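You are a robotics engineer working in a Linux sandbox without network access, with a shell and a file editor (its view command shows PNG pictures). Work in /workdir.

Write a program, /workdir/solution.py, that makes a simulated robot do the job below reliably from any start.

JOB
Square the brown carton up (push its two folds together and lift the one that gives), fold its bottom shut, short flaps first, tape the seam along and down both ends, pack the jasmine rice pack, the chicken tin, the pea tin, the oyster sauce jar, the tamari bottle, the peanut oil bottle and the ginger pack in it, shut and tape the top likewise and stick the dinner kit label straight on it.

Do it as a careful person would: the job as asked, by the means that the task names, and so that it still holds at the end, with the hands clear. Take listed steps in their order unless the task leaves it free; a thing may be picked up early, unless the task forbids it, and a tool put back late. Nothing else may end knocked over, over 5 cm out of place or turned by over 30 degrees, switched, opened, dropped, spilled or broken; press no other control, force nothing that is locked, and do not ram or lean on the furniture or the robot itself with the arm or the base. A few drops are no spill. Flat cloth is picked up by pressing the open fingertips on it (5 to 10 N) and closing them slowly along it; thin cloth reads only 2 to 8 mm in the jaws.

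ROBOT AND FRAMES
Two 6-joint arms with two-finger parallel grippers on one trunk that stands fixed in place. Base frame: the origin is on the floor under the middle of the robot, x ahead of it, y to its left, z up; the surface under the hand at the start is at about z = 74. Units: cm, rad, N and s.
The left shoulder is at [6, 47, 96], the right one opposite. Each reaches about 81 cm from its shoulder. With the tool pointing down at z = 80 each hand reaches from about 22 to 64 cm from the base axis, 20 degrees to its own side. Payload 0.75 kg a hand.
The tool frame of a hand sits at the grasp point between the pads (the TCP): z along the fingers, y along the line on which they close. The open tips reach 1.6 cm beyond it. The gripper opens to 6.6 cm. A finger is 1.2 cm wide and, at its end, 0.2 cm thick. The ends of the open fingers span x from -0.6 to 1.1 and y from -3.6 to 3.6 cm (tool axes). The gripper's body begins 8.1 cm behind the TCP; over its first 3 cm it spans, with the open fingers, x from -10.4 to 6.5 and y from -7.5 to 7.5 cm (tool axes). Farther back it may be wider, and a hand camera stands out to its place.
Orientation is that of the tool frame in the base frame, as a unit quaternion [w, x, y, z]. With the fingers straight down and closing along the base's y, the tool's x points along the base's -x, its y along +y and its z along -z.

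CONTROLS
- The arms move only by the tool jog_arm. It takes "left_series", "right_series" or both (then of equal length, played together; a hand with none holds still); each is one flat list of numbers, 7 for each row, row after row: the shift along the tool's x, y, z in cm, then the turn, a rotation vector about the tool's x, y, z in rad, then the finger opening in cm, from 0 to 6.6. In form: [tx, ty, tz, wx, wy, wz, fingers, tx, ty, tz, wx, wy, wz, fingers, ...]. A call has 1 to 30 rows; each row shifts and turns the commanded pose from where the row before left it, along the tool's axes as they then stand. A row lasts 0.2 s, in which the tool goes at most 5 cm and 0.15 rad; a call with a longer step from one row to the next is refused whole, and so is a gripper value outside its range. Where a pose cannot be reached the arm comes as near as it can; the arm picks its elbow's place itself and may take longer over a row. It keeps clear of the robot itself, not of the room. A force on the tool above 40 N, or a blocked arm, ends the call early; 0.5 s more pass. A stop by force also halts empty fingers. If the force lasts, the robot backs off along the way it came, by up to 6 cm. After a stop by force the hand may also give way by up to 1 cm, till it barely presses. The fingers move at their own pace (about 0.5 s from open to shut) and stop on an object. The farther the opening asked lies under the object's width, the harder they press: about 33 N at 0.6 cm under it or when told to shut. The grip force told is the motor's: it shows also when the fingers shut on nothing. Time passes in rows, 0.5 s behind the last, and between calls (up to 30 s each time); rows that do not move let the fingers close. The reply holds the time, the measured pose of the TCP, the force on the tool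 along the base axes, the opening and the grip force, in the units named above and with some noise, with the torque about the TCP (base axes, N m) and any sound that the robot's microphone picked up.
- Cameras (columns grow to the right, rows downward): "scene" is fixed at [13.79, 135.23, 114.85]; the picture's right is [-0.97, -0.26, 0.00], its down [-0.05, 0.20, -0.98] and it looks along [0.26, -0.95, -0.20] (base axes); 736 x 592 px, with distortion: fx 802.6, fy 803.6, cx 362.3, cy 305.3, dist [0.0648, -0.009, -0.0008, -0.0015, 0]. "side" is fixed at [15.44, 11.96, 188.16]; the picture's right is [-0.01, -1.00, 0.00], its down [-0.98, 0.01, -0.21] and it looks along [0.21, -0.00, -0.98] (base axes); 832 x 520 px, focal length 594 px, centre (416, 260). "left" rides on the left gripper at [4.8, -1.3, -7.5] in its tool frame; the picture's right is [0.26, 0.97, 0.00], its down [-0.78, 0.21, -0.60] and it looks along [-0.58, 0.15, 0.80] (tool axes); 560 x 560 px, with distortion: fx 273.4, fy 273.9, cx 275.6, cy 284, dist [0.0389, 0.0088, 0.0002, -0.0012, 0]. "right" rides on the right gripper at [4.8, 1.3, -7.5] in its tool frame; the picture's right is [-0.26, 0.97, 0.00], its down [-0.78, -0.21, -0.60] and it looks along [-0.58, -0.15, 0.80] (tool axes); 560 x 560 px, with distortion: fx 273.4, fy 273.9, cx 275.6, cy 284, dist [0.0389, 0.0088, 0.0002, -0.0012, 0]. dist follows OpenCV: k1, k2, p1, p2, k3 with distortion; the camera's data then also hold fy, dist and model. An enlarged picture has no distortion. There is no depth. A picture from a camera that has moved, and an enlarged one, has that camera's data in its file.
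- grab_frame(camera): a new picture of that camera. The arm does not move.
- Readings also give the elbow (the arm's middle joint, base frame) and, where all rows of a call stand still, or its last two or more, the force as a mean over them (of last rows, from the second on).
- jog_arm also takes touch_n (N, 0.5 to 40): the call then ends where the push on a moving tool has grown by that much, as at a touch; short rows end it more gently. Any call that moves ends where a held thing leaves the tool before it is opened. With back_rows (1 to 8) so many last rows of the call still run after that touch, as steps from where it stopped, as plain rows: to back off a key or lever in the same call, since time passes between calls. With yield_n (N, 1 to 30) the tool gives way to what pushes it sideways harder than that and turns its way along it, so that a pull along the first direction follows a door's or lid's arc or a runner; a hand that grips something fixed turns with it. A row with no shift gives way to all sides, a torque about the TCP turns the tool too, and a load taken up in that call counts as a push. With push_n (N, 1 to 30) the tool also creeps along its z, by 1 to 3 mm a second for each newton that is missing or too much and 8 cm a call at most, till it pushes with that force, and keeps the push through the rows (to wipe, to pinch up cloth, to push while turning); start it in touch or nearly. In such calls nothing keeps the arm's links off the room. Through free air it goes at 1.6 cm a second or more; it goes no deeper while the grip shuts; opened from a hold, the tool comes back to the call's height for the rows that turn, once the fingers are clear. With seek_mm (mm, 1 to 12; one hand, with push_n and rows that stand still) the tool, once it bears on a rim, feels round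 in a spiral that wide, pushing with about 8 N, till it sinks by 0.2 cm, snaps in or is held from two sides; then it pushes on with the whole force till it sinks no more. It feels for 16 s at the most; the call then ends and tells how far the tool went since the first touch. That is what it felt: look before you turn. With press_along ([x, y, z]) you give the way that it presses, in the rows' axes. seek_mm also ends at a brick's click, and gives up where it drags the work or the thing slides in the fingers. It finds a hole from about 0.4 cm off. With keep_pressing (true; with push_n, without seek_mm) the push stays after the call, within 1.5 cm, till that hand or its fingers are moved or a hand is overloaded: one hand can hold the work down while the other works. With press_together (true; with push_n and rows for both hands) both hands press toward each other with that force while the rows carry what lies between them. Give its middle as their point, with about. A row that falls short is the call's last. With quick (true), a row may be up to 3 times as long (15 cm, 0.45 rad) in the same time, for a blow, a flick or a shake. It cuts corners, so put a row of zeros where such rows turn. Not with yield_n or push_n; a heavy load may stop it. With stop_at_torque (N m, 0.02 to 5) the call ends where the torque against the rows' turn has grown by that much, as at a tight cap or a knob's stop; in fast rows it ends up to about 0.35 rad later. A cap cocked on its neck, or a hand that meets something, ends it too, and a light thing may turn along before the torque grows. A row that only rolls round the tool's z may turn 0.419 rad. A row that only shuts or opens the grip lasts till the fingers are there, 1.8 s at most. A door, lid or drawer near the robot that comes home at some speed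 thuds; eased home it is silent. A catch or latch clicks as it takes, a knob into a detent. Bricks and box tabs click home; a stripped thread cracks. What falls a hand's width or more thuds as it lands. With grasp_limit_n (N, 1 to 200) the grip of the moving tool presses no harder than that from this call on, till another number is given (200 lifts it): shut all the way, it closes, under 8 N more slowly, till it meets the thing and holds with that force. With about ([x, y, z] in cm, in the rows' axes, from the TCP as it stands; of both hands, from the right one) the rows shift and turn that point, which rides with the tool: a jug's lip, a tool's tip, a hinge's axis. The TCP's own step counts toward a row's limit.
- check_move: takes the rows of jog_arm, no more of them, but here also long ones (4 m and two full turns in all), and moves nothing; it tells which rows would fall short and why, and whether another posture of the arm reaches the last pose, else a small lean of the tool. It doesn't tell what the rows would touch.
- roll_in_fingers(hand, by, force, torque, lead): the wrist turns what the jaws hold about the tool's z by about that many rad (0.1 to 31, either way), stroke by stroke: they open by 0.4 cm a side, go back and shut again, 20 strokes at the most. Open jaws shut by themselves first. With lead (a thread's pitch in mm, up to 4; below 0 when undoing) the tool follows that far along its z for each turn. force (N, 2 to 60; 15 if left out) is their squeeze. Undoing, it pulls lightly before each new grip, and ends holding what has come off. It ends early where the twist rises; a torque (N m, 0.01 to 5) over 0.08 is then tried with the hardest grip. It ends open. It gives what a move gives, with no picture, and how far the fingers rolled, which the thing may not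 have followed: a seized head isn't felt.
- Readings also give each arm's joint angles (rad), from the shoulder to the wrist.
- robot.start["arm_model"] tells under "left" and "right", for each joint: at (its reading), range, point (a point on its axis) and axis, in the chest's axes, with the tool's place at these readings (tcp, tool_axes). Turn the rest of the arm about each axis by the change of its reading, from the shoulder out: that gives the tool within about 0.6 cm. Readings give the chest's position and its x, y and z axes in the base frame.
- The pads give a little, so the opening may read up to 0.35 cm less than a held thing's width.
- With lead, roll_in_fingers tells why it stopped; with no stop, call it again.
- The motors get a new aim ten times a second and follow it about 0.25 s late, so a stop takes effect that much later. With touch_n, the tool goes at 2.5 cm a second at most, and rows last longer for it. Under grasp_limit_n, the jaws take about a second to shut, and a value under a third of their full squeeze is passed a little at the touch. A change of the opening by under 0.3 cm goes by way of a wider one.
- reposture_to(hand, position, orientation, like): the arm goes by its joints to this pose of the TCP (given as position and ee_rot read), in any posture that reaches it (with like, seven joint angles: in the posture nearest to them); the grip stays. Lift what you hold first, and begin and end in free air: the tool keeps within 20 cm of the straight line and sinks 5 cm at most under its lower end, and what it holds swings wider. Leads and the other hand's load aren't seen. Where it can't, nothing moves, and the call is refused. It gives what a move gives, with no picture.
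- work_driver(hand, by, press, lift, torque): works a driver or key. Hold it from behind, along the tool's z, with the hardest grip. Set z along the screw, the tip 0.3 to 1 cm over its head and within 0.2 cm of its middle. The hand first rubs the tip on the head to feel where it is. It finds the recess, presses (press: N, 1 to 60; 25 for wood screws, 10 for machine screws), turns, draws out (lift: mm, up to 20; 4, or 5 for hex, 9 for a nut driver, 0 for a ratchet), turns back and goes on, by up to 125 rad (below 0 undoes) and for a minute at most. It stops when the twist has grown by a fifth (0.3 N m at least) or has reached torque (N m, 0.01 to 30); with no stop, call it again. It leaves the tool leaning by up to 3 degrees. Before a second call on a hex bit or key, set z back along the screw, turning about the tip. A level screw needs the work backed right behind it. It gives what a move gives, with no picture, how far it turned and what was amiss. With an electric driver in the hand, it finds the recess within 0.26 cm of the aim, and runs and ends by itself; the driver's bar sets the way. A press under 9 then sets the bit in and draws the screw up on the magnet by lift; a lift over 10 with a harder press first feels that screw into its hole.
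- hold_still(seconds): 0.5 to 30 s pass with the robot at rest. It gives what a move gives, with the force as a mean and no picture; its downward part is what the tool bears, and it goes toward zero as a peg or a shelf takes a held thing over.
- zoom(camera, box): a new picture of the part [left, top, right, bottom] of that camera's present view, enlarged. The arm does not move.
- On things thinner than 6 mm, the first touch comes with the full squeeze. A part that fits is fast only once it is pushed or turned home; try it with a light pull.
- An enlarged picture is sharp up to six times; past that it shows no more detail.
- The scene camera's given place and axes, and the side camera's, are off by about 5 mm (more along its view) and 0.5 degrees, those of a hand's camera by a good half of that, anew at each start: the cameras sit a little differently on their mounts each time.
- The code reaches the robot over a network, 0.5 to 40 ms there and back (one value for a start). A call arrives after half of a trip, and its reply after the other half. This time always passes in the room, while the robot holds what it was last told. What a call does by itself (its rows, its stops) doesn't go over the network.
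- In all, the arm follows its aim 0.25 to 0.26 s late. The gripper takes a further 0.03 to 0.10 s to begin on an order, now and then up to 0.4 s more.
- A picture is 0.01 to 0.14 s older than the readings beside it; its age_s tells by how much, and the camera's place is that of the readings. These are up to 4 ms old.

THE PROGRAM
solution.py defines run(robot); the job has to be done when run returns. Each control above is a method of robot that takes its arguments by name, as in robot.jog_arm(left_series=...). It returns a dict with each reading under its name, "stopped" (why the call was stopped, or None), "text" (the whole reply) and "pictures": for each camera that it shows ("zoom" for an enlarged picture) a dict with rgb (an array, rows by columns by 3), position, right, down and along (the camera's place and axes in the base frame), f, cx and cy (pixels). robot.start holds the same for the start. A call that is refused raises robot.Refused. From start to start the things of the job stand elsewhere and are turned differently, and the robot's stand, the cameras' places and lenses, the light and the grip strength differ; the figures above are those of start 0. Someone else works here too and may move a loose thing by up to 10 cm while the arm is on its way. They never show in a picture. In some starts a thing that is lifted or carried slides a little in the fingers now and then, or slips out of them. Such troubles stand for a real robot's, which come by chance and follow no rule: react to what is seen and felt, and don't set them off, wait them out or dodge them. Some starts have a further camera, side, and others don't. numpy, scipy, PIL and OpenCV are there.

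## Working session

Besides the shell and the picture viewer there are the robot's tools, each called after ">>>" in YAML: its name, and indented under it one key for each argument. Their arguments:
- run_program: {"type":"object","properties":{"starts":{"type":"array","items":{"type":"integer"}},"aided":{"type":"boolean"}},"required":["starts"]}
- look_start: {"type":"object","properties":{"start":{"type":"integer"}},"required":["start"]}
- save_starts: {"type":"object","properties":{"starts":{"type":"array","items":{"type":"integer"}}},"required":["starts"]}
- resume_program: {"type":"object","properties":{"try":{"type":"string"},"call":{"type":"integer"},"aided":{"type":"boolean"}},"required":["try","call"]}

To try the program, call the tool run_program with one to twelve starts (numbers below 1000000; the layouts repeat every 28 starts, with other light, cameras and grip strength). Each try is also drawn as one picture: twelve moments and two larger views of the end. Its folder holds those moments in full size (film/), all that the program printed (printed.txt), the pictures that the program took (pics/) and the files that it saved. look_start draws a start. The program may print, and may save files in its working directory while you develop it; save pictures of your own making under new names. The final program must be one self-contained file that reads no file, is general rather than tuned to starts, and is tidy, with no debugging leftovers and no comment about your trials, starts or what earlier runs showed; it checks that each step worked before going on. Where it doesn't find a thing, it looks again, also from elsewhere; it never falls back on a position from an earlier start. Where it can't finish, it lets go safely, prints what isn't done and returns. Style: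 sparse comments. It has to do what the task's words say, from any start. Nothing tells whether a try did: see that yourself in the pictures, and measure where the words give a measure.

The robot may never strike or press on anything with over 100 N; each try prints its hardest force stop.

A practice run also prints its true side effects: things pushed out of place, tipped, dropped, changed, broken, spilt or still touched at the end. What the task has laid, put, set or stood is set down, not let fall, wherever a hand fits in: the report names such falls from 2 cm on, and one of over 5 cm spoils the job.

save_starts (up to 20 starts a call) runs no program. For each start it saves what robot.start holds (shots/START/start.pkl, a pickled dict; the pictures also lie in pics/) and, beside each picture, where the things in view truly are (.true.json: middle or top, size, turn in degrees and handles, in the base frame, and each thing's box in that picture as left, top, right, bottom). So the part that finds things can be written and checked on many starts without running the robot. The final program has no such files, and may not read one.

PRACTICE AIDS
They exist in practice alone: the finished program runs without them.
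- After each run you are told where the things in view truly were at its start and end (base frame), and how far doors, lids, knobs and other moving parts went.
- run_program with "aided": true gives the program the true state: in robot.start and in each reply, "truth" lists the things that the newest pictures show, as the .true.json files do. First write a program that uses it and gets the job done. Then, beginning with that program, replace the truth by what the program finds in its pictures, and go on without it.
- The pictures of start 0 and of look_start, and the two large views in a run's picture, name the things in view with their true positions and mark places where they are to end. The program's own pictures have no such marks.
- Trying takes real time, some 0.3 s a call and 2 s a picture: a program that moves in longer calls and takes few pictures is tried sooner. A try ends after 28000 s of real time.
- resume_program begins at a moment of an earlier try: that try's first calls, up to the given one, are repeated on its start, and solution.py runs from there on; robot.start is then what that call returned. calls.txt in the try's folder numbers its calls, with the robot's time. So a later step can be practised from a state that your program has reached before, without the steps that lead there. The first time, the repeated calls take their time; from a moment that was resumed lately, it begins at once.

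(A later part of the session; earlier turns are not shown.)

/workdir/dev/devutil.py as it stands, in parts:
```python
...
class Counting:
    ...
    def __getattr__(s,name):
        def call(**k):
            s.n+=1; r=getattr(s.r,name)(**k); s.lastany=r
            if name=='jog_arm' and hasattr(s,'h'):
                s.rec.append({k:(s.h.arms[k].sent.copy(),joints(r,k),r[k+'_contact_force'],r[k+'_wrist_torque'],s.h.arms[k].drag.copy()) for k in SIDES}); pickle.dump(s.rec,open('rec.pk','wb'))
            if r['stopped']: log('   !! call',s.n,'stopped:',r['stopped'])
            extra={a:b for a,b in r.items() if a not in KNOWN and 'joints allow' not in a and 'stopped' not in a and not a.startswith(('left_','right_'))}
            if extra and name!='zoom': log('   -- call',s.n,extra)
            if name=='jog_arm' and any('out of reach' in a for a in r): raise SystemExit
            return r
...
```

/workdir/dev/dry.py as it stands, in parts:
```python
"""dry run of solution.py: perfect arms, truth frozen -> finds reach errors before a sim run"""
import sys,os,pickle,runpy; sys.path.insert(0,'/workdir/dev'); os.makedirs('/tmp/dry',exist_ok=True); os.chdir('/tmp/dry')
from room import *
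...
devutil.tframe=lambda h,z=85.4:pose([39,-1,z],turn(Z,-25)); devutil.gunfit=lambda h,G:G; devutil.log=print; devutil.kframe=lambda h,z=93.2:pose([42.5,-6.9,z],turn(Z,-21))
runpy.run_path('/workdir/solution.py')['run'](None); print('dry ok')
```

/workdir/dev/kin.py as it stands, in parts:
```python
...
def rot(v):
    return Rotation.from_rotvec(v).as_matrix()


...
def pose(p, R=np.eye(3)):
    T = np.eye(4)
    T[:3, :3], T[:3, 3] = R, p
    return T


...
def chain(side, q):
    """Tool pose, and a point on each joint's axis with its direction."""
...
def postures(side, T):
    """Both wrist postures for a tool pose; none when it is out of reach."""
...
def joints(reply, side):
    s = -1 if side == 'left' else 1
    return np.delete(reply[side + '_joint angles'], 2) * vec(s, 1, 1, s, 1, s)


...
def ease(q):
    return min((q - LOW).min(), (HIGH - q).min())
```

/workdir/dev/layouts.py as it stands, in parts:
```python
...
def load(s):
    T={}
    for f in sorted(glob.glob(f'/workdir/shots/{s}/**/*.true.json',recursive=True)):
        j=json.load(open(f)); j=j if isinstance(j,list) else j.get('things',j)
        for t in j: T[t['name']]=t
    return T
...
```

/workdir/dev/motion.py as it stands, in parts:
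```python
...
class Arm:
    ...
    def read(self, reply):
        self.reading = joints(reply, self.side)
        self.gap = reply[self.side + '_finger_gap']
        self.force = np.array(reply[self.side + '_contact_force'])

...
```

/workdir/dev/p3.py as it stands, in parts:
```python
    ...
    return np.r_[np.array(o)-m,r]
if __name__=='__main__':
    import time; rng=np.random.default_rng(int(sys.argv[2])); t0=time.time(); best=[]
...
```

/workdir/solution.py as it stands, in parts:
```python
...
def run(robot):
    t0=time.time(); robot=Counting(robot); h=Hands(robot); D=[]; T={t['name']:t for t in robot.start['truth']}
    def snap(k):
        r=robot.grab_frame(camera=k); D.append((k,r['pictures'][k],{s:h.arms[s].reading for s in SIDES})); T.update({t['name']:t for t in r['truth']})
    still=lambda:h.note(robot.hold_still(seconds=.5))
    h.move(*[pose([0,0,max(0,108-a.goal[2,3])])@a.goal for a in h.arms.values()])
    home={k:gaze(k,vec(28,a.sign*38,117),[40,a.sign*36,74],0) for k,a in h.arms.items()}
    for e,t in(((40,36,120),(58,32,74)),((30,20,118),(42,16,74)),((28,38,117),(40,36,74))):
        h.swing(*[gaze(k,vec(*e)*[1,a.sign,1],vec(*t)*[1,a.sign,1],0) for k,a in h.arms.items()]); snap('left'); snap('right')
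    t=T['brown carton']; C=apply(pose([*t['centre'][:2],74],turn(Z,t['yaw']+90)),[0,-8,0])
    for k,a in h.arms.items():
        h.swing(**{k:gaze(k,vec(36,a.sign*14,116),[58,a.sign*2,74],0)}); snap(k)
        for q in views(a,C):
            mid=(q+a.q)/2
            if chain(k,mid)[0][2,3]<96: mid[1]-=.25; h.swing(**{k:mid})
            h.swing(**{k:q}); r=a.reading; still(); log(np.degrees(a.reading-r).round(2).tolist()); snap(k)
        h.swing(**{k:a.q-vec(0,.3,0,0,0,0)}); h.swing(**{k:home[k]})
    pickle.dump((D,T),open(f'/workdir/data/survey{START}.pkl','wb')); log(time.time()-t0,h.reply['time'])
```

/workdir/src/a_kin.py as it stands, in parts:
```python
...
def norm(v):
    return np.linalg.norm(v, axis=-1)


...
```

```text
truly, at the start (base frame, cm): brown carton middle [35.5, -2.7, 74.2], turned -80.0 degrees; jasmine rice pack middle [54.9, 20.8, 78.4], turned -130.0 degrees; brown carton inside top [30.6, -3.5, 82.3], turned -80.0 degrees; chicken tin middle [52.0, 28.8, 77.0], turned 96.0 degrees; pea tin middle [58.3, 37.2, 77.7], turned -52.0 degrees; oyster sauce jar middle [40.2, 26.3, 77.3], turned -80.0 degrees; tamari bottle middle [44.9, 16.0, 78.5], turned 48.0 degrees; peanut oil bottle middle [28.4, 26.6, 78.0], turned -158.0 degrees; ginger pack middle [42.5, 33.8, 77.0], turned 91.0 degrees; dinner kit label middle [69.1, -31.6, 81.5], turned -105.0 degrees; brown carton left wall middle [34.9, 0.3, 74.8], turned to 2.0 degrees (shut 90.0, open 0.0); brown carton left bottom flap middle [25.8, -1.3, 74.8], turned to 0.0 degrees (shut 90.0, open 0.0); brown carton front bottom flap middle [26.0, -4.3, 74.2], turned to 0.0 degrees (shut 90.0, open 0.0); brown carton left top flap middle [44.0, 1.9, 74.8], turned to 0.0 degrees (shut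 90.0, open 0.0); brown carton front top flap middle [44.9, -1.0, 74.2], turned to 0.0 degrees (shut 90.0, open 0.0); brown carton back wall middle [38.2, -18.4, 75.1], turned to 178.0 degrees (shut 90.0, open 0.0)
truly, at the end (base frame, cm): brown carton middle [35.5, -2.7, 74.2], turned -80.0 degrees; jasmine rice pack middle [54.9, 20.8, 78.4], turned -130.0 degrees; brown carton inside top [30.6, -3.5, 82.3], turned -80.0 degrees; chicken tin middle [52.0, 28.8, 77.0], turned 96.0 degrees; pea tin middle [58.3, 37.2, 77.7], turned -52.0 degrees; oyster sauce jar middle [40.2, 26.3, 77.3], turned -80.0 degrees; tamari bottle middle [44.9, 16.0, 78.5], turned 48.0 degrees; peanut oil bottle middle [28.4, 26.6, 78.0], turned -158.0 degrees; ginger pack middle [42.5, 33.8, 77.0], turned 91.0 degrees; dinner kit label middle [69.1, -31.6, 81.5], turned -105.0 degrees; brown carton left wall middle [34.9, 0.3, 74.8], turned to 2.0 degrees (shut 90.0, open 0.0); brown carton left bottom flap middle [25.8, -1.3, 74.8], turned to 0.0 degrees (shut 90.0, open 0.0); brown carton front bottom flap middle [26.0, -4.3, 74.2], turned to 0.0 degrees (shut 90.0, open 0.0); brown carton left top flap middle [44.0, 1.9, 74.8], turned to 0.0 degrees (shut 90.0, open 0.0); brown carton front top flap middle [44.9, -1.0, 74.2], turned to 0.0 degrees (shut 90.0, open 0.0); brown carton back wall middle [38.2, -18.4, 75.1], turned to 178.0 degrees (shut 90.0, open 0.0)
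truly, parts that move: brown carton left wall turns from 90 (shut) to 0 (open) degrees: 2 at the start, 2 to 2 on the way, 2 at the end; brown carton left bottom flap turns from 90 (shut) to 0 (open) degrees: 0 at the start, 0 to 0 on the way, 0 at the end; brown carton front bottom flap turns from 90 (shut) to 0 (open) degrees: 0 at the start, 0 to 0 on the way, 0 at the end; brown carton left top flap turns from 90 (shut) to 0 (open) degrees: 0 at the start, 0 to 0 on the way, 0 at the end; brown carton front top flap turns from 90 (shut) to 0 (open) degrees: 0 at the start, 0 to 0 on the way, 0 at the end; brown carton back wall turns from 90 (shut) to 0 (open) degrees: 178 at the start, 178 to 178 on the way, 178 at the end
Traceback (most recent call last):
  File "solution.py", line 26, in run
    h.move(*[pose([0,0,max(0,108-a.goal[2,3])])@a.goal for a in h.arms.values()])
    ~~~~~~^^^^^^^^^^^^^^^^^^^^^^^^^^^^^^^^^^^^^^^^^^^^^^^^^^^^^^^^^^^^^^^^^^^^^^^
  File "/workdir/dev/motion.py", line 143, in move
    q = self.arms[side].solve(blend(way[k], way[k + 1], s - k), q)
  File "/workdir/dev/motion.py", line 62, in solve
    raise Trouble(f'the {self.side} hand cannot reach {T[:3, 3].round()}')
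motion.Trouble: the right hand cannot reach [ 35.  -5. 108.]
```

```bash
cd /workdir; for d in $(ls -d runs/* | tail -12); do tail -1 $d/log.txt; done; cat $d/log.txt
```

```text
(no output)
```

```bash
cd /workdir && rm -rf runs/057_* && cat > dev/mock.py <<'E'
"""kinematic stand-in for the robot"""
import sys,pickle,copy; sys.path.insert(0,'/workdir/dev')
import kin,numpy as np
from scipy.spatial.transform import Rotation
class Mock:
    class Refused(Exception): pass
    def __init__(s,start):
        s.start=pickle.load(open(f'/workdir/shots/{start%28}/start.pkl','rb')); import layouts; s.start['truth']=list(layouts.load(start%28).values())
        s.q={k:kin.joints(s.start,k) for k in kin.SIDES}; s.T={k:kin.chain(k,s.q[k])[0] for k in kin.SIDES}; s.g={k:6.6 for k in kin.SIDES}; s.t=0; s.n=0; s.pics=0; s.watch=None
    def reply(s):
        s.n+=1; r={'stopped':None,'time':s.t,'truth':s.start['truth'],'text':''}
        for k in kin.SIDES:
            g=-1 if k=='left' else 1
            r.update({k+'_joint angles':np.insert(s.q[k]*[g,1,1,g,1,g],2,0),k+'_finger_gap':s.g[k],k+'_contact_force':[0,0,0],k+'_wrist_torque':[0,0,0],k+'_grip_force':0})
        return r
    def jog_arm(s,left_series=None,right_series=None,**o):
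        S={k:np.reshape(v,(-1,7)) for k,v in(('left',left_series),('right',right_series)) if v is not None}
        for i in range(len(next(iter(S.values())))):
            for k,rows in S.items():
                r=rows[i]; assert np.linalg.norm(r[:3])<=5 and np.linalg.norm(r[3:6])<=.15 and 0<=r[6]<=6.6 and len(rows)<=30
                s.T[k]=s.T[k]@kin.pose(r[:3],kin.rot(r[3:6])); s.g[k]=r[6]
                q=min(kin.postures(k,s.T[k]),key=lambda p:np.abs(p-s.q[k]).sum(),default=None)
                if q is None: print('MOCK: out of reach',k,s.T[k][:3,3].round(1)); continue
                if kin.ease(q)<0 or np.abs(q-s.q[k]).max()>.7: print('MOCK: limit/jump',k,s.q[k].round(2).tolist(),q.round(2).tolist())
                s.q[k]=q
            s.t+=.2
            if s.watch: s.watch()
        s.t+=.5; return s.reply()
    def hold_still(s,seconds): assert .5<=seconds<=30; s.t+=seconds; return s.reply()
    def grab_frame(s,camera): s.pics+=1; s.n+=1; return {'stopped':None,'pictures':{camera:s.start['pictures'][camera]},'truth':s.start['truth']}
if __name__=='__main__':
    import runpy,os; os.makedirs('/tmp/dry',exist_ok=True); os.chdir('/tmp/dry')
    for n in map(int,sys.argv[1:]):
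        m=Mock(n); low=[200]
        def w(): low[0]=min(low[0],*[m.T[k][2,3] for k in kin.SIDES])
        m.watch=w; runpy.run_path('/workdir/solution.py')['run'](m); print(n,'ok',round(m.t),m.n,'lowest',round(low[0]))
E
sed -i 's/^    h.move(\*\[pose(\[0,0,max(0,108.*$/    h.swing(*[a.q-vec(0,.12,0,0,0,0) for a in h.arms.values()])/; s/robot=Counting(robot); h=Hands(robot);/h=Hands(robot);/' solution.py && python3 dev/mock.py 1 4 7 9 12 14 15 16 20 21 25 27; rm -f data/survey-1.pkl
```

```text
1 ok 76 65 lowest 91
4 ok 67 63 lowest 92
7 ok 72 67 lowest 90
9 ok 73 66 lowest 90
12 ok 76 65 lowest 91
14 ok 76 66 lowest 90
15 ok 81 68 lowest 90
16 ok 66 68 lowest 91
20 ok 77 66 lowest 93
21 ok 73 68 lowest 89
25 ok 79 65 lowest 92
27 ok 65 64 lowest 92
```

>>> run_program:
  starts: [1,9,14,15,16,20,21,25]
  aided: true

```text
start 1: the program ran to its end; ended at 85 s after 65 calls; force stops 0; side effects: none; picture: runs/058_start1/film.png
truly, at the start (base frame, cm): brown carton middle [48.7, -12.9, 74.2], turned -87.0 degrees; jasmine rice pack middle [57.6, 8.3, 78.4], turned 39.0 degrees; brown carton inside top [43.8, -13.2, 82.3], turned -87.0 degrees; chicken tin middle [48.9, 9.6, 77.0], turned -147.0 degrees; pea tin middle [56.1, 22.9, 77.7], turned 141.0 degrees; oyster sauce jar middle [43.4, 19.0, 77.3], turned 136.0 degrees; tamari bottle middle [46.3, 28.0, 78.5], turned -18.0 degrees; peanut oil bottle middle [35.2, 33.1, 78.0], turned -167.0 degrees; ginger pack middle [30.3, 17.2, 77.0], turned 165.0 degrees; dinner kit label middle [75.1, -42.8, 81.5], turned -114.0 degrees; brown carton left bottom flap middle [39.4, -10.4, 74.8], turned to 0.0 degrees (shut 90.0, open 0.0); brown carton front bottom flap middle [39.1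, -13.4, 74.2], turned to 0.0 degrees (shut 90.0, open 0.0); brown carton left wall middle [48.6, -9.9, 74.8], turned to 2.0 degrees (shut 90.0, open 0.0); brown carton back bottom flap middle [40.0, -29.4, 75.1], turned to 0.0 degrees (shut 90.0, open 0.0); burner head middle [41.7, 65.3, 75.2], turned -125.0 degrees; brown carton right bottom flap middle [40.6, -32.4, 74.5], turned to -0.0 degrees (shut 90.0, open 0.0)
truly, at the end (base frame, cm): brown carton middle [48.7, -12.9, 74.2], turned -87.0 degrees; jasmine rice pack middle [57.6, 8.3, 78.4], turned 39.0 degrees; brown carton inside top [43.8, -13.2, 82.3], turned -87.0 degrees; chicken tin middle [48.9, 9.6, 77.0], turned -147.0 degrees; pea tin middle [56.1, 22.9, 77.7], turned 141.0 degrees; oyster sauce jar middle [43.4, 19.0, 77.3], turned 136.0 degrees; tamari bottle middle [46.3, 28.0, 78.5], turned -18.0 degrees; peanut oil bottle middle [35.2, 33.1, 78.0], turned -167.0 degrees; ginger pack middle [30.3, 17.2, 77.0], turned 165.0 degrees; dinner kit label middle [75.1, -42.8, 81.5], turned -114.0 degrees; brown carton back bottom flap middle [40.0, -29.4, 75.1], turned to 0.0 degrees (shut 90.0, open 0.0); brown carton right bottom flap middle [40.6, -32.4, 74.5], turned to -0.0 degrees (shut 90.0, open 0.0); red tape gun middle [46.7, -46.3, 76.9], turned 2.0 degrees; knob bezel middle [41.7, 48.7, 74.4], turned -90.0 degrees; brown carton back wall middle [49.6, -28.9, 75.1], turned to 178.0 degrees (shut 90.0, open 0.0); brown carton right wall middle [49.8, -31.9, 74.5], turned to 2.0 degrees (shut 90.0, open 0.0)
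truly, parts that move: brown carton left bottom flap turns from 90 (shut) to 0 (open) degrees: 0 at the start, 0 to 0 on the way, 0 at the end; brown carton front bottom flap turns from 90 (shut) to 0 (open) degrees: 0 at the start, 0 to 0 on the way, 0 at the end; brown carton left wall turns from 90 (shut) to 0 (open) degrees: 2 at the start, 2 to 2 on the way, 2 at the end; brown carton back bottom flap turns from 90 (shut) to 0 (open) degrees: 0 at the start, 0 to 0 on the way, 0 at the end; brown carton right bottom flap turns from 90 (shut) to 0 (open) degrees: -0 at the start, -0 to -0 on the way, -0 at the end; brown carton back wall turns from 90 (shut) to 0 (open) degrees: 178 at the start, 178 to 178 on the way, 178 at the end; brown carton right wall turns from 90 (shut) to 0 (open) degrees: 2 at the start, 2 to 2 on the way, 2 at the end; brown carton back top flap turns from 90 (shut) to 0 (open) degrees: 0 at the start, 0 to 0 on the way, 0 at the end

start 9: the program ran to its end; ended at 82 s after 66 calls; force stops 0; side effects: none; picture: runs/058_start9/film.png
truly, at the start (base frame, cm): brown carton middle [37.5, -6.5, 74.2], turned -72.0 degrees; jasmine rice pack middle [54.2, 27.5, 78.4], turned -95.0 degrees; brown carton inside top [32.8, -8.0, 82.3], turned -72.0 degrees; chicken tin middle [32.6, 24.9, 77.0], turned 120.0 degrees; pea tin middle [66.4, 31.6, 77.7], turned -157.0 degrees; oyster sauce jar middle [38.2, 12.6, 77.3], turned 178.0 degrees; tamari bottle middle [59.8, 9.7, 78.5], turned 167.0 degrees; peanut oil bottle middle [40.6, 23.1, 78.0], turned 67.0 degrees; ginger pack middle [51.5, 12.5, 77.0], turned 1.0 degrees; dinner kit label middle [71.7, -42.1, 81.5], turned -125.0 degrees; brown carton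 left bottom flap middle [27.8, -6.5, 74.8], turned to 0.0 degrees (shut 90.0, open 0.0); brown carton front bottom flap middle [28.4, -9.5, 74.2], turned to 0.0 degrees (shut 90.0, open 0.0); brown carton left wall middle [36.6, -3.6, 74.8], turned to 2.0 degrees (shut 90.0, open 0.0); brown carton back bottom flap middle [33.4, -24.7, 75.1], turned to 0.0 degrees (shut 90.0, open 0.0); brown carton back wall middle [42.5, -21.7, 75.1], turned to 178.0 degrees (shut 90.0, open 0.0); brown carton left top flap middle [45.4, -0.7, 74.8], turned to 0.0 degrees (shut 90.0, open 0.0)
truly, at the end (base frame, cm): brown carton middle [37.5, -6.5, 74.2], turned -72.0 degrees; jasmine rice pack middle [54.2, 27.5, 78.4], turned -95.0 degrees; brown carton inside top [32.8, -8.0, 82.3], turned -72.0 degrees; chicken tin middle [32.6, 24.9, 77.0], turned 120.0 degrees; pea tin middle [66.4, 31.6, 77.7], turned -157.0 degrees; oyster sauce jar middle [38.2, 12.6, 77.3], turned 178.0 degrees; tamari bottle middle [59.8, 9.7, 78.5], turned 167.0 degrees; peanut oil bottle middle [40.6, 23.1, 78.0], turned 67.0 degrees; ginger pack middle [51.5, 12.5, 77.0], turned 1.0 degrees; dinner kit label middle [71.7, -42.1, 81.5], turned -125.0 degrees; brown carton back bottom flap middle [33.4, -24.7, 75.1], turned to 0.0 degrees (shut 90.0, open 0.0); knob bezel middle [41.7, 48.7, 74.4], turned -90.0 degrees; brown carton back wall middle [42.5, -21.7, 75.1], turned to 178.0 degrees (shut 90.0, open 0.0); red tape gun middle [48.4, -49.7, 76.9], turned -2.0 degrees; stove knob middle [49.7, 49.2, 75.4], turned -60.0 degrees; knob bezel middle [41.7, 56.7, 74.4], turned -90.0 degrees
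truly, parts that move: brown carton left bottom flap turns from 90 (shut) to 0 (open) degrees: 0 at the start, 0 to 0 on the way, 0 at the end; brown carton front bottom flap turns from 90 (shut) to 0 (open) degrees: 0 at the start, 0 to 0 on the way, 0 at the end; brown carton left wall turns from 90 (shut) to 0 (open) degrees: 2 at the start, 2 to 2 on the way, 2 at the end; brown carton back bottom flap turns from 90 (shut) to 0 (open) degrees: 0 at the start, 0 to 0 on the way, 0 at the end; brown carton back wall turns from 90 (shut) to 0 (open) degrees: 178 at the start, 178 to 178 on the way, 178 at the end; brown carton left top flap turns from 90 (shut) to 0 (open) degrees: 0 at the start, 0 to 0 on the way, 0 at the end; brown carton right wall turns from 90 (shut) to 0 (open) degrees: 2 at the start, 2 to 2 on the way, 2 at the end; brown carton back top flap turns from 90 (shut) to 0 (open) degrees: 0 at the start, 0 to 0 on the way, 0 at the end

start 14: the program ran to its end; ended at 87 s after 66 calls; force stops 0; side effects: none; picture: runs/058_start14/film.png
truly, at the start (base frame, cm): brown carton middle [48.7, 24.4, 74.2], turned -102.0 degrees; jasmine rice pack middle [42.7, 49.1, 78.4], turned -123.0 degrees; brown carton inside top [43.9, 25.4, 82.3], turned -102.0 degrees; chicken tin middle [71.3, 19.5, 77.0], turned -116.0 degrees; pea tin middle [69.1, 28.3, 77.7], turned -11.0 degrees; oyster sauce jar middle [72.8, 41.5, 77.3], turned 1.0 degrees; tamari bottle middle [54.4, 43.4, 78.5], turned 134.0 degrees; peanut oil bottle middle [60.7, 50.5, 78.0], turned 137.0 degrees; ginger pack middle [36.0, 41.3, 77.0], turned -42.0 degrees; dinner kit label middle [74.6, -29.0, 81.5], turned -59.0 degrees; brown carton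 right bottom flap middle [35.9, 7.6, 74.5], turned to -0.0 degrees (shut 90.0, open 0.0); brown carton back bottom flap middle [36.1, 10.7, 75.1], turned to 0.0 degrees (shut 90.0, open 0.0); brown carton back wall middle [45.5, 8.7, 75.1], turned to 178.0 degrees (shut 90.0, open 0.0); brown carton left bottom flap middle [40.3, 29.2, 74.8], turned to 0.0 degrees (shut 90.0, open 0.0); brown carton front bottom flap middle [39.3, 26.3, 74.2], turned to 0.0 degrees (shut 90.0, open 0.0); brown carton back top flap middle [55.0, 6.8, 75.1], turned to 0.0 degrees (shut 90.0, open 0.0)
truly, at the end (base frame, cm): brown carton middle [48.7, 24.4, 74.2], turned -102.0 degrees; jasmine rice pack middle [42.7, 49.1, 78.4], turned -123.0 degrees; brown carton inside top [43.9, 25.4, 82.3], turned -102.0 degrees; chicken tin middle [71.3, 19.5, 77.0], turned -116.0 degrees; pea tin middle [69.1, 28.3, 77.7], turned -11.0 degrees; oyster sauce jar middle [72.8, 41.5, 77.3], turned 1.0 degrees; tamari bottle middle [54.4, 43.4, 78.5], turned 134.0 degrees; peanut oil bottle middle [60.7, 50.5, 78.0], turned 137.0 degrees; ginger pack middle [36.0, 41.3, 77.0], turned -42.0 degrees; dinner kit label middle [74.6, -29.0, 81.5], turned -59.0 degrees; brown carton left bottom flap middle [40.3, 29.2, 74.8], turned to 0.0 degrees (shut 90.0, open 0.0); brown carton front bottom flap middle [39.3, 26.3, 74.2], turned to 0.0 degrees (shut 90.0, open 0.0); brown carton left wall middle [49.4, 27.3, 74.8], turned to 2.0 degrees (shut 90.0, open 0.0); red tape gun middle [50.6, -23.7, 76.9], turned -1.0 degrees; brown carton back bottom flap middle [36.1, 10.7, 75.1], turned to 0.0 degrees (shut 90.0, open 0.0); brown carton left top flap middle [58.4, 25.5, 74.8], turned to 0.0 degrees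 (shut 90.0, open 0.0)
truly, parts that move: brown carton right bottom flap turns from 90 (shut) to 0 (open) degrees: -0 at the start, -0 to -0 on the way, -0 at the end; brown carton back bottom flap turns from 90 (shut) to 0 (open) degrees: 0 at the start, 0 to 0 on the way, 0 at the end; brown carton back wall turns from 90 (shut) to 0 (open) degrees: 178 at the start, 178 to 178 on the way, 178 at the end; brown carton left bottom flap turns from 90 (shut) to 0 (open) degrees: 0 at the start, 0 to 0 on the way, 0 at the end; brown carton front bottom flap turns from 90 (shut) to 0 (open) degrees: 0 at the start, 0 to 0 on the way, 0 at the end; brown carton back top flap turns from 90 (shut) to 0 (open) degrees: 0 at the start, 0 to 0 on the way, 0 at the end; brown carton left wall turns from 90 (shut) to 0 (open) degrees: 2 at the start, 2 to 2 on the way, 2 at the end; brown carton left top flap turns from 90 (shut) to 0 (open) degrees: 0 at the start, 0 to 0 on the way, 0 at the end

start 15: the program ran to its end; ended at 90 s after 68 calls; force stops 0; side effects: none; picture: runs/058_start15/film.png
truly, at the start (base frame, cm): brown carton middle [48.1, 5.6, 74.2], turned -91.0 degrees; jasmine rice pack middle [65.0, 23.4, 78.4], turned -66.0 degrees; brown carton inside top [43.1, 5.7, 82.3], turned -91.0 degrees; chicken tin middle [35.9, 39.1, 77.0], turned 172.0 degrees; pea tin middle [48.9, 30.7, 77.7], turned -152.0 degrees; oyster sauce jar middle [40.6, 27.6, 77.3], turned -164.0 degrees; tamari bottle middle [46.3, 48.4, 78.5], turned -163.0 degrees; peanut oil bottle middle [58.7, 35.4, 78.0], turned 103.0 degrees; ginger pack middle [32.4, 26.9, 77.0], turned -53.0 degrees; dinner kit label middle [67.8, -21.4, 81.5],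 turned -88.0 degrees; brown carton back bottom flap middle [38.1, -10.2, 75.1], turned to 0.0 degrees (shut 90.0, open 0.0); brown carton front bottom flap middle [38.4, 5.7, 74.2], turned to 0.0 degrees (shut 90.0, open 0.0); brown carton right bottom flap middle [38.4, -13.3, 74.5], turned to -0.0 degrees (shut 90.0, open 0.0); brown carton left bottom flap middle [38.9, 8.7, 74.8], turned to 0.0 degrees (shut 90.0, open 0.0); brown carton back wall middle [47.7, -10.4, 75.1], turned to 178.0 degrees (shut 90.0, open 0.0); brown carton left wall middle [48.1, 8.6, 74.8], turned to 2.0 degrees (shut 90.0, open 0.0)
truly, at the end (base frame, cm): brown carton middle [48.1, 5.6, 74.2], turned -91.0 degrees; jasmine rice pack middle [65.0, 23.4, 78.4], turned -66.0 degrees; brown carton inside top [43.1, 5.7, 82.3], turned -91.0 degrees; chicken tin middle [35.9, 39.1, 77.0], turned 172.0 degrees; pea tin middle [48.9, 30.7, 77.7], turned -152.0 degrees; oyster sauce jar middle [40.6, 27.6, 77.3], turned -164.0 degrees; tamari bottle middle [46.3, 48.4, 78.5], turned -163.0 degrees; peanut oil bottle middle [58.7, 35.4, 78.0], turned 103.0 degrees; ginger pack middle [32.4, 26.9, 77.0], turned -53.0 degrees; dinner kit label middle [67.8, -21.4, 81.5], turned -88.0 degrees; red tape gun middle [46.3, -33.5, 76.9], turned 8.0 degrees; brown carton right bottom flap middle [38.4, -13.3, 74.5], turned to -0.0 degrees (shut 90.0, open 0.0); brown carton back bottom flap middle [38.1, -10.2, 75.1], turned to 0.0 degrees (shut 90.0, open 0.0); brown carton right wall middle [47.7, -13.5, 74.5], turned to 2.0 degrees (shut 90.0, open 0.0)
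truly, parts that move: brown carton back bottom flap turns from 90 (shut) to 0 (open) degrees: 0 at the start, 0 to 0 on the way, 0 at the end; brown carton front bottom flap turns from 90 (shut) to 0 (open) degrees: 0 at the start, 0 to 0 on the way, 0 at the end; brown carton right bottom flap turns from 90 (shut) to 0 (open) degrees: -0 at the start, -0 to -0 on the way, -0 at the end; brown carton left bottom flap turns from 90 (shut) to 0 (open) degrees: 0 at the start, 0 to 0 on the way, 0 at the end; brown carton back wall turns from 90 (shut) to 0 (open) degrees: 178 at the start, 178 to 178 on the way, 178 at the end; brown carton left wall turns from 90 (shut) to 0 (open) degrees: 2 at the start, 2 to 2 on the way, 2 at the end; brown carton right wall turns from 90 (shut) to 0 (open) degrees: 2 at the start, 2 to 2 on the way, 2 at the end; brown carton left top flap turns from 90 (shut) to 0 (open) degrees: 0 at the start, 0 to 0 on the way, 0 at the end

start 16: the program ran to its end; ended at 76 s after 68 calls; force stops 0; side effects: none; picture: runs/058_start16/film.png
truly, at the start (base frame, cm): brown carton middle [30.1, -13.0, 74.2], turned -83.0 degrees; jasmine rice pack middle [61.4, -10.8, 78.4], turned -49.0 degrees; brown carton inside top [25.1, -13.6, 82.3], turned -83.0 degrees; chicken tin middle [33.2, 16.0, 77.0], turned 112.0 degrees; pea tin middle [55.3, 13.7, 77.7], turned -7.0 degrees; oyster sauce jar middle [46.9, 5.0, 77.3], turned 41.0 degrees; tamari bottle middle [42.9, 13.9, 78.5], turned 45.0 degrees; peanut oil bottle middle [30.8, 28.2, 78.0], turned -54.0 degrees; ginger pack middle [37.3, 5.4, 77.0], turned -71.0 degrees; dinner kit label middle [72.0, -46.7, 81.5], turned -88.0 degrees; brown carton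 left top flap middle [38.9, -8.9, 74.8], turned to 0.0 degrees (shut 90.0, open 0.0); brown carton left wall middle [29.7, -10.0, 74.8], turned to 2.0 degrees (shut 90.0, open 0.0); brown carton front top flap middle [39.6, -11.9, 74.2], turned to 0.0 degrees (shut 90.0, open 0.0); brown carton back wall middle [31.9, -28.9, 75.1], turned to 178.0 degrees (shut 90.0, open 0.0); brown carton left bottom flap middle [20.5, -11.1, 74.8], turned to 0.0 degrees (shut 90.0, open 0.0); brown carton front bottom flap middle [20.5, -14.1, 74.2], turned to 0.0 degrees (shut 90.0, open 0.0)
truly, at the end (base frame, cm): brown carton middle [30.1, -13.0, 74.2], turned -83.0 degrees; jasmine rice pack middle [61.4, -10.8, 78.4], turned -49.0 degrees; brown carton inside top [25.1, -13.6, 82.3], turned -83.0 degrees; chicken tin middle [33.2, 16.0, 77.0], turned 112.0 degrees; pea tin middle [55.3, 13.7, 77.7], turned -7.0 degrees; oyster sauce jar middle [46.9, 5.0, 77.3], turned 41.0 degrees; tamari bottle middle [42.9, 13.9, 78.5], turned 45.0 degrees; peanut oil bottle middle [30.8, 28.2, 78.0], turned -54.0 degrees; ginger pack middle [37.3, 5.4, 77.0], turned -71.0 degrees; dinner kit label middle [72.0, -46.7, 81.5], turned -88.0 degrees; brown carton back wall middle [31.9, -28.9, 75.1], turned to 178.0 degrees (shut 90.0, open 0.0); brown carton right wall middle [32.3, -31.9, 74.5], turned to 2.0 degrees (shut 90.0, open 0.0); brown carton right top flap middle [41.4, -30.8, 74.5], turned to -0.0 degrees (shut 90.0, open 0.0); brown carton back top flap middle [41.5, -27.7, 75.1], turned to 0.0 degrees (shut 90.0, open 0.0); knob bezel middle [36.7, 43.7, 74.4], turned -90.0 degrees; red tape gun middle [41.5, -51.7, 76.9], turned 15.0 degrees
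truly, parts that move: brown carton left top flap turns from 90 (shut) to 0 (open) degrees: 0 at the start, 0 to 0 on the way, 0 at the end; brown carton left wall turns from 90 (shut) to 0 (open) degrees: 2 at the start, 2 to 2 on the way, 2 at the end; brown carton front top flap turns from 90 (shut) to 0 (open) degrees: 0 at the start, 0 to 0 on the way, 0 at the end; brown carton back wall turns from 90 (shut) to 0 (open) degrees: 178 at the start, 178 to 178 on the way, 178 at the end; brown carton left bottom flap turns from 90 (shut) to 0 (open) degrees: 0 at the start, 0 to 0 on the way, 0 at the end; brown carton front bottom flap turns from 90 (shut) to 0 (open) degrees: 0 at the start, 0 to 0 on the way, 0 at the end; brown carton back top flap turns from 90 (shut) to 0 (open) degrees: 0 at the start, 0 to 0 on the way, 0 at the end; brown carton right top flap turns from 90 (shut) to 0 (open) degrees: -0 at the start, -0 to -0 on the way, -0 at the end

start 20: the program ran to its end; ended at 87 s after 66 calls; force stops 0; side effects: none; picture: runs/058_start20/film.png
truly, at the start (base frame, cm): brown carton middle [39.7, 8.0, 74.2], turned -90.0 degrees; jasmine rice pack middle [58.8, 29.3, 78.4], turned -133.0 degrees; brown carton inside top [34.7, 8.0, 82.3], turned -90.0 degrees; chicken tin middle [58.4, 9.9, 77.0], turned 156.0 degrees; pea tin middle [57.4, 47.0, 77.7], turned 44.0 degrees; oyster sauce jar middle [32.5, 31.1, 77.3], turned 40.0 degrees; tamari bottle middle [41.8, 33.1, 78.5], turned -3.0 degrees; peanut oil bottle middle [44.5, 50.3, 78.0], turned 162.0 degrees; ginger pack middle [23.9, 29.5, 77.0], turned -174.0 degrees; dinner kit label middle [61.7, -31.0, 81.5], turned -90.0 degrees; brown carton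 back bottom flap middle [30.1, -8.0, 75.1], turned to 0.0 degrees (shut 90.0, open 0.0); brown carton front bottom flap middle [30.1, 8.0, 74.2], turned to 0.0 degrees (shut 90.0, open 0.0); brown carton left bottom flap middle [30.5, 11.0, 74.8], turned to 0.0 degrees (shut 90.0, open 0.0); brown carton back wall middle [39.7, -8.0, 75.1], turned to 178.0 degrees (shut 90.0, open 0.0); brown carton left wall middle [39.7, 11.0, 74.8], turned to 2.0 degrees (shut 90.0, open 0.0); brown carton back top flap middle [49.3, -8.0, 75.1], turned to 0.0 degrees (shut 90.0, open 0.0)
truly, at the end (base frame, cm): brown carton middle [39.7, 8.0, 74.2], turned -90.0 degrees; jasmine rice pack middle [58.8, 29.3, 78.4], turned -133.0 degrees; brown carton inside top [34.7, 8.0, 82.3], turned -90.0 degrees; chicken tin middle [58.4, 9.9, 77.0], turned 156.0 degrees; pea tin middle [57.4, 47.0, 77.7], turned 44.0 degrees; oyster sauce jar middle [32.5, 31.1, 77.3], turned 40.0 degrees; tamari bottle middle [41.8, 33.1, 78.5], turned -3.0 degrees; peanut oil bottle middle [44.5, 50.3, 78.0], turned 162.0 degrees; ginger pack middle [23.9, 29.5, 77.0], turned -174.0 degrees; dinner kit label middle [61.7, -31.0, 81.5], turned -90.0 degrees; red tape gun middle [41.1, -33.6, 76.9], turned 10.0 degrees; brown carton left bottom flap middle [30.5, 11.0, 74.8], turned to 0.0 degrees (shut 90.0, open 0.0); brown carton right bottom flap middle [30.5, -11.0, 74.5], turned to -0.0 degrees (shut 90.0, open 0.0); brown carton left wall middle [39.7, 11.0, 74.8], turned to 2.0 degrees (shut 90.0, open 0.0); brown carton right wall middle [39.7, -11.0, 74.5], turned to 2.0 degrees (shut 90.0, open 0.0); knob bezel middle [36.7, 63.7, 74.4], turned -90.0 degrees
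truly, parts that move: brown carton back bottom flap turns from 90 (shut) to 0 (open) degrees: 0 at the start, 0 to 0 on the way, 0 at the end; brown carton front bottom flap turns from 90 (shut) to 0 (open) degrees: 0 at the start, 0 to 0 on the way, 0 at the end; brown carton left bottom flap turns from 90 (shut) to 0 (open) degrees: 0 at the start, 0 to 0 on the way, 0 at the end; brown carton back wall turns from 90 (shut) to 0 (open) degrees: 178 at the start, 178 to 178 on the way, 178 at the end; brown carton left wall turns from 90 (shut) to 0 (open) degrees: 2 at the start, 2 to 2 on the way, 2 at the end; brown carton back top flap turns from 90 (shut) to 0 (open) degrees: 0 at the start, 0 to 0 on the way, 0 at the end; brown carton right wall turns from 90 (shut) to 0 (open) degrees: 2 at the start, 2 to 2 on the way, 2 at the end; brown carton right bottom flap turns from 90 (shut) to 0 (open) degrees: -0 at the start, -0 to -0 on the way, -0 at the end

start 21: the program ran to its end; ended at 83 s after 68 calls; force stops 0; side effects: none; picture: runs/058_start21/film.png
truly, at the start (base frame, cm): brown carton middle [41.2, 9.5, 74.2], turned -60.0 degrees; jasmine rice pack middle [42.6, 35.3, 78.4], turned 139.0 degrees; brown carton inside top [36.9, 7.0, 82.3], turned -60.0 degrees; chicken tin middle [60.9, 9.0, 77.0], turned -11.0 degrees; pea tin middle [52.7, 30.3, 77.7], turned 137.0 degrees; oyster sauce jar middle [66.0, 30.8, 77.3], turned -105.0 degrees; tamari bottle middle [33.9, 47.6, 78.5], turned -128.0 degrees; peanut oil bottle middle [35.6, 26.5, 78.0], turned 121.0 degrees; ginger pack middle [28.4, 39.0, 77.0], turned 32.0 degrees; dinner kit label middle [71.8, -31.7, 81.5], turned -51.0 degrees; brown carton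 front bottom flap middle [32.9, 4.7, 74.2], turned to 0.0 degrees (shut 90.0, open 0.0); brown carton left bottom flap middle [31.7, 7.5, 74.8], turned to 0.0 degrees (shut 90.0, open 0.0); brown carton back bottom flap middle [40.9, -9.1, 75.1], turned to 0.0 degrees (shut 90.0, open 0.0); brown carton left wall middle [39.7, 12.1, 74.8], turned to 2.0 degrees (shut 90.0, open 0.0); brown carton back wall middle [49.2, -4.3, 75.1], turned to 178.0 degrees (shut 90.0, open 0.0); brown carton right bottom flap middle [42.7, -11.6, 74.5], turned to -0.0 degrees (shut 90.0, open 0.0)
truly, at the end (base frame, cm): jasmine rice pack middle [42.6, 35.3, 78.4], turned 139.0 degrees; brown carton inside top [36.9, 7.0, 82.3], turned -60.0 degrees; chicken tin middle [60.9, 9.0, 77.0], turned -11.0 degrees; pea tin middle [52.7, 30.3, 77.7], turned 137.0 degrees; oyster sauce jar middle [66.0, 30.8, 77.3], turned -105.0 degrees; tamari bottle middle [33.9, 47.6, 78.5], turned -128.0 degrees; peanut oil bottle middle [35.6, 26.5, 78.0], turned 121.0 degrees; ginger pack middle [28.4, 39.0, 77.0], turned 32.0 degrees; dinner kit label middle [71.8, -31.7, 81.5], turned -51.0 degrees; red tape gun middle [43.3, -38.3, 76.9], turned -15.0 degrees; brown carton left top flap middle [47.7, 16.8, 74.8], turned to 0.0 degrees (shut 90.0, open 0.0); brown carton left wall middle [39.7, 12.1, 74.8], turned to 2.0 degrees (shut 90.0, open 0.0); brown carton right bottom flap middle [42.7, -11.6, 74.5], turned to -0.0 degrees (shut 90.0, open 0.0); knob bezel middle [36.7, 63.7, 74.4], turned -90.0 degrees; brown carton back bottom flap middle [40.9, -9.1, 75.1], turned to 0.0 degrees (shut 90.0, open 0.0)
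truly, parts that move: brown carton front bottom flap turns from 90 (shut) to 0 (open) degrees: 0 at the start, 0 to 0 on the way, 0 at the end; brown carton left bottom flap turns from 90 (shut) to 0 (open) degrees: 0 at the start, 0 to 0 on the way, 0 at the end; brown carton back bottom flap turns from 90 (shut) to 0 (open) degrees: 0 at the start, 0 to 0 on the way, 0 at the end; brown carton left wall turns from 90 (shut) to 0 (open) degrees: 2 at the start, 2 to 2 on the way, 2 at the end; brown carton back wall turns from 90 (shut) to 0 (open) degrees: 178 at the start, 178 to 178 on the way, 178 at the end; brown carton right bottom flap turns from 90 (shut) to 0 (open) degrees: -0 at the start, -0 to -0 on the way, -0 at the end; brown carton left top flap turns from 90 (shut) to 0 (open) degrees: 0 at the start, 0 to 0 on the way, 0 at the end; brown carton front top flap turns from 90 (shut) to 0 (open) degrees: 0 at the start, 0 to 0 on the way, 0 at the end

start 25: the program ran to its end; ended at 88 s after 65 calls; force stops 0; side effects: none; picture: runs/058_start25/film.png
truly, at the start (base frame, cm): brown carton middle [44.7, -7.0, 74.2], turned -90.0 degrees; jasmine rice pack middle [64.4, 27.4, 78.4], turned 118.0 degrees; brown carton inside top [39.7, -7.0, 82.3], turned -90.0 degrees; chicken tin middle [63.9, -11.4, 77.0], turned -88.0 degrees; pea tin middle [38.8, 35.1, 77.7], turned -72.0 degrees; oyster sauce jar middle [65.0, 10.1, 77.3], turned 180.0 degrees; tamari bottle middle [49.1, 14.5, 78.5], turned 167.0 degrees; peanut oil bottle middle [45.9, 34.7, 78.0], turned -69.0 degrees; ginger pack middle [29.8, 14.9, 77.0], turned 120.0 degrees; dinner kit label middle [66.7, -46.0, 81.5], turned -90.0 degrees;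 brown carton left bottom flap middle [35.5, -4.0, 74.8], turned to 0.0 degrees (shut 90.0, open 0.0); brown carton front bottom flap middle [35.1, -7.0, 74.2], turned to 0.0 degrees (shut 90.0, open 0.0); brown carton back bottom flap middle [35.1, -23.0, 75.1], turned to 0.0 degrees (shut 90.0, open 0.0); brown carton left wall middle [44.7, -4.0, 74.8], turned to 2.0 degrees (shut 90.0, open 0.0); brown carton right bottom flap middle [35.5, -26.0, 74.5], turned to -0.0 degrees (shut 90.0, open 0.0); brown carton back wall middle [44.7, -23.0, 75.1], turned to 178.0 degrees (shut 90.0, open 0.0)
truly, at the end (base frame, cm): brown carton middle [44.7, -7.0, 74.2], turned -90.0 degrees; jasmine rice pack middle [64.4, 27.4, 78.4], turned 118.0 degrees; brown carton inside top [39.7, -7.0, 82.3], turned -90.0 degrees; chicken tin middle [63.9, -11.4, 77.0], turned -88.0 degrees; pea tin middle [38.8, 35.1, 77.7], turned -72.0 degrees; oyster sauce jar middle [65.0, 10.1, 77.3], turned 180.0 degrees; tamari bottle middle [49.1, 14.5, 78.5], turned 167.0 degrees; peanut oil bottle middle [45.9, 34.7, 78.0], turned -69.0 degrees; ginger pack middle [29.8, 14.9, 77.0], turned 120.0 degrees; dinner kit label middle [66.7, -46.0, 81.5], turned -90.0 degrees; brown carton right bottom flap middle [35.5, -26.0, 74.5], turned to -0.0 degrees (shut 90.0, open 0.0); brown carton back bottom flap middle [35.1, -23.0, 75.1], turned to 0.0 degrees (shut 90.0, open 0.0); red tape gun middle [46.1, -48.6, 76.9], turned 10.0 degrees; brown carton right wall middle [44.7, -26.0, 74.5], turned to 2.0 degrees (shut 90.0, open 0.0); brown carton back wall middle [44.7, -23.0, 75.1], turned to 178.0 degrees (shut 90.0, open 0.0); stove knob middle [49.7, 49.2, 75.4], turned -60.0 degrees
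truly, parts that move: brown carton left bottom flap turns from 90 (shut) to 0 (open) degrees: 0 at the start, 0 to 0 on the way, 0 at the end; brown carton front bottom flap turns from 90 (shut) to 0 (open) degrees: 0 at the start, 0 to 0 on the way, 0 at the end; brown carton back bottom flap turns from 90 (shut) to 0 (open) degrees: 0 at the start, 0 to 0 on the way, 0 at the end; brown carton left wall turns from 90 (shut) to 0 (open) degrees: 2 at the start, 2 to 2 on the way, 2 at the end; brown carton right bottom flap turns from 90 (shut) to 0 (open) degrees: -0 at the start, -0 to -0 on the way, -0 at the end; brown carton back wall turns from 90 (shut) to 0 (open) degrees: 178 at the start, 178 to 178 on the way, 178 at the end; brown carton right wall turns from 90 (shut) to 0 (open) degrees: 2 at the start, 2 to 2 on the way, 2 at the end; brown carton right top flap turns from 90 (shut) to 0 (open) degrees: -0 at the start, -0 to -0 on the way, -0 at the end
```

```bash
cd /workdir; for d in $(ls -d runs/* | tail -8); do tail -1 $d/log.txt; done; head -5 $d/log.txt
```

```text
142.23627543449402 84.8
149.28496193885803 86.9
142.1811192035675 90.1
138.82224678993225 76.3
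152.46073698997498 86.8
145.83422136306763 83.4
141.9876127243042 87.6
132.8557538986206 81.5
left 17
[0.0, 0.23, -0.4, 0.0, 0.11, 0.11]
[0.0, 0.11, 0.4, 0.29, -0.29, -0.23]
[0.23, 0.11, -0.11, -0.8, 0.06, 0.29]
[0.11, 0.0, 0.34, -0.23, -0.06, 0.23]
```

```bash
cd /workdir; python3 - <<'E'
import pickle,numpy as np,cv2
rows=[]
for s in (1,14,16,21):
    D,T=pickle.load(open(f'data/survey{s}.pkl','rb'))
    rows.append(np.hstack([cv2.resize(D[i][1]['rgb'],(250,250),interpolation=cv2.INTER_AREA) for i in (0,2,6,1,7,9,16,19)]))
print(len(D),D[0][1].keys())
cv2.imwrite('v/a.jpg',np.vstack(rows)[...,::-1])
E
```

```text
22 dict_keys(['position', 'right', 'down', 'along', 'f', 'cx', 'cy', 'fy', 'dist', 'model', 'age_s', 'rgb'])
```

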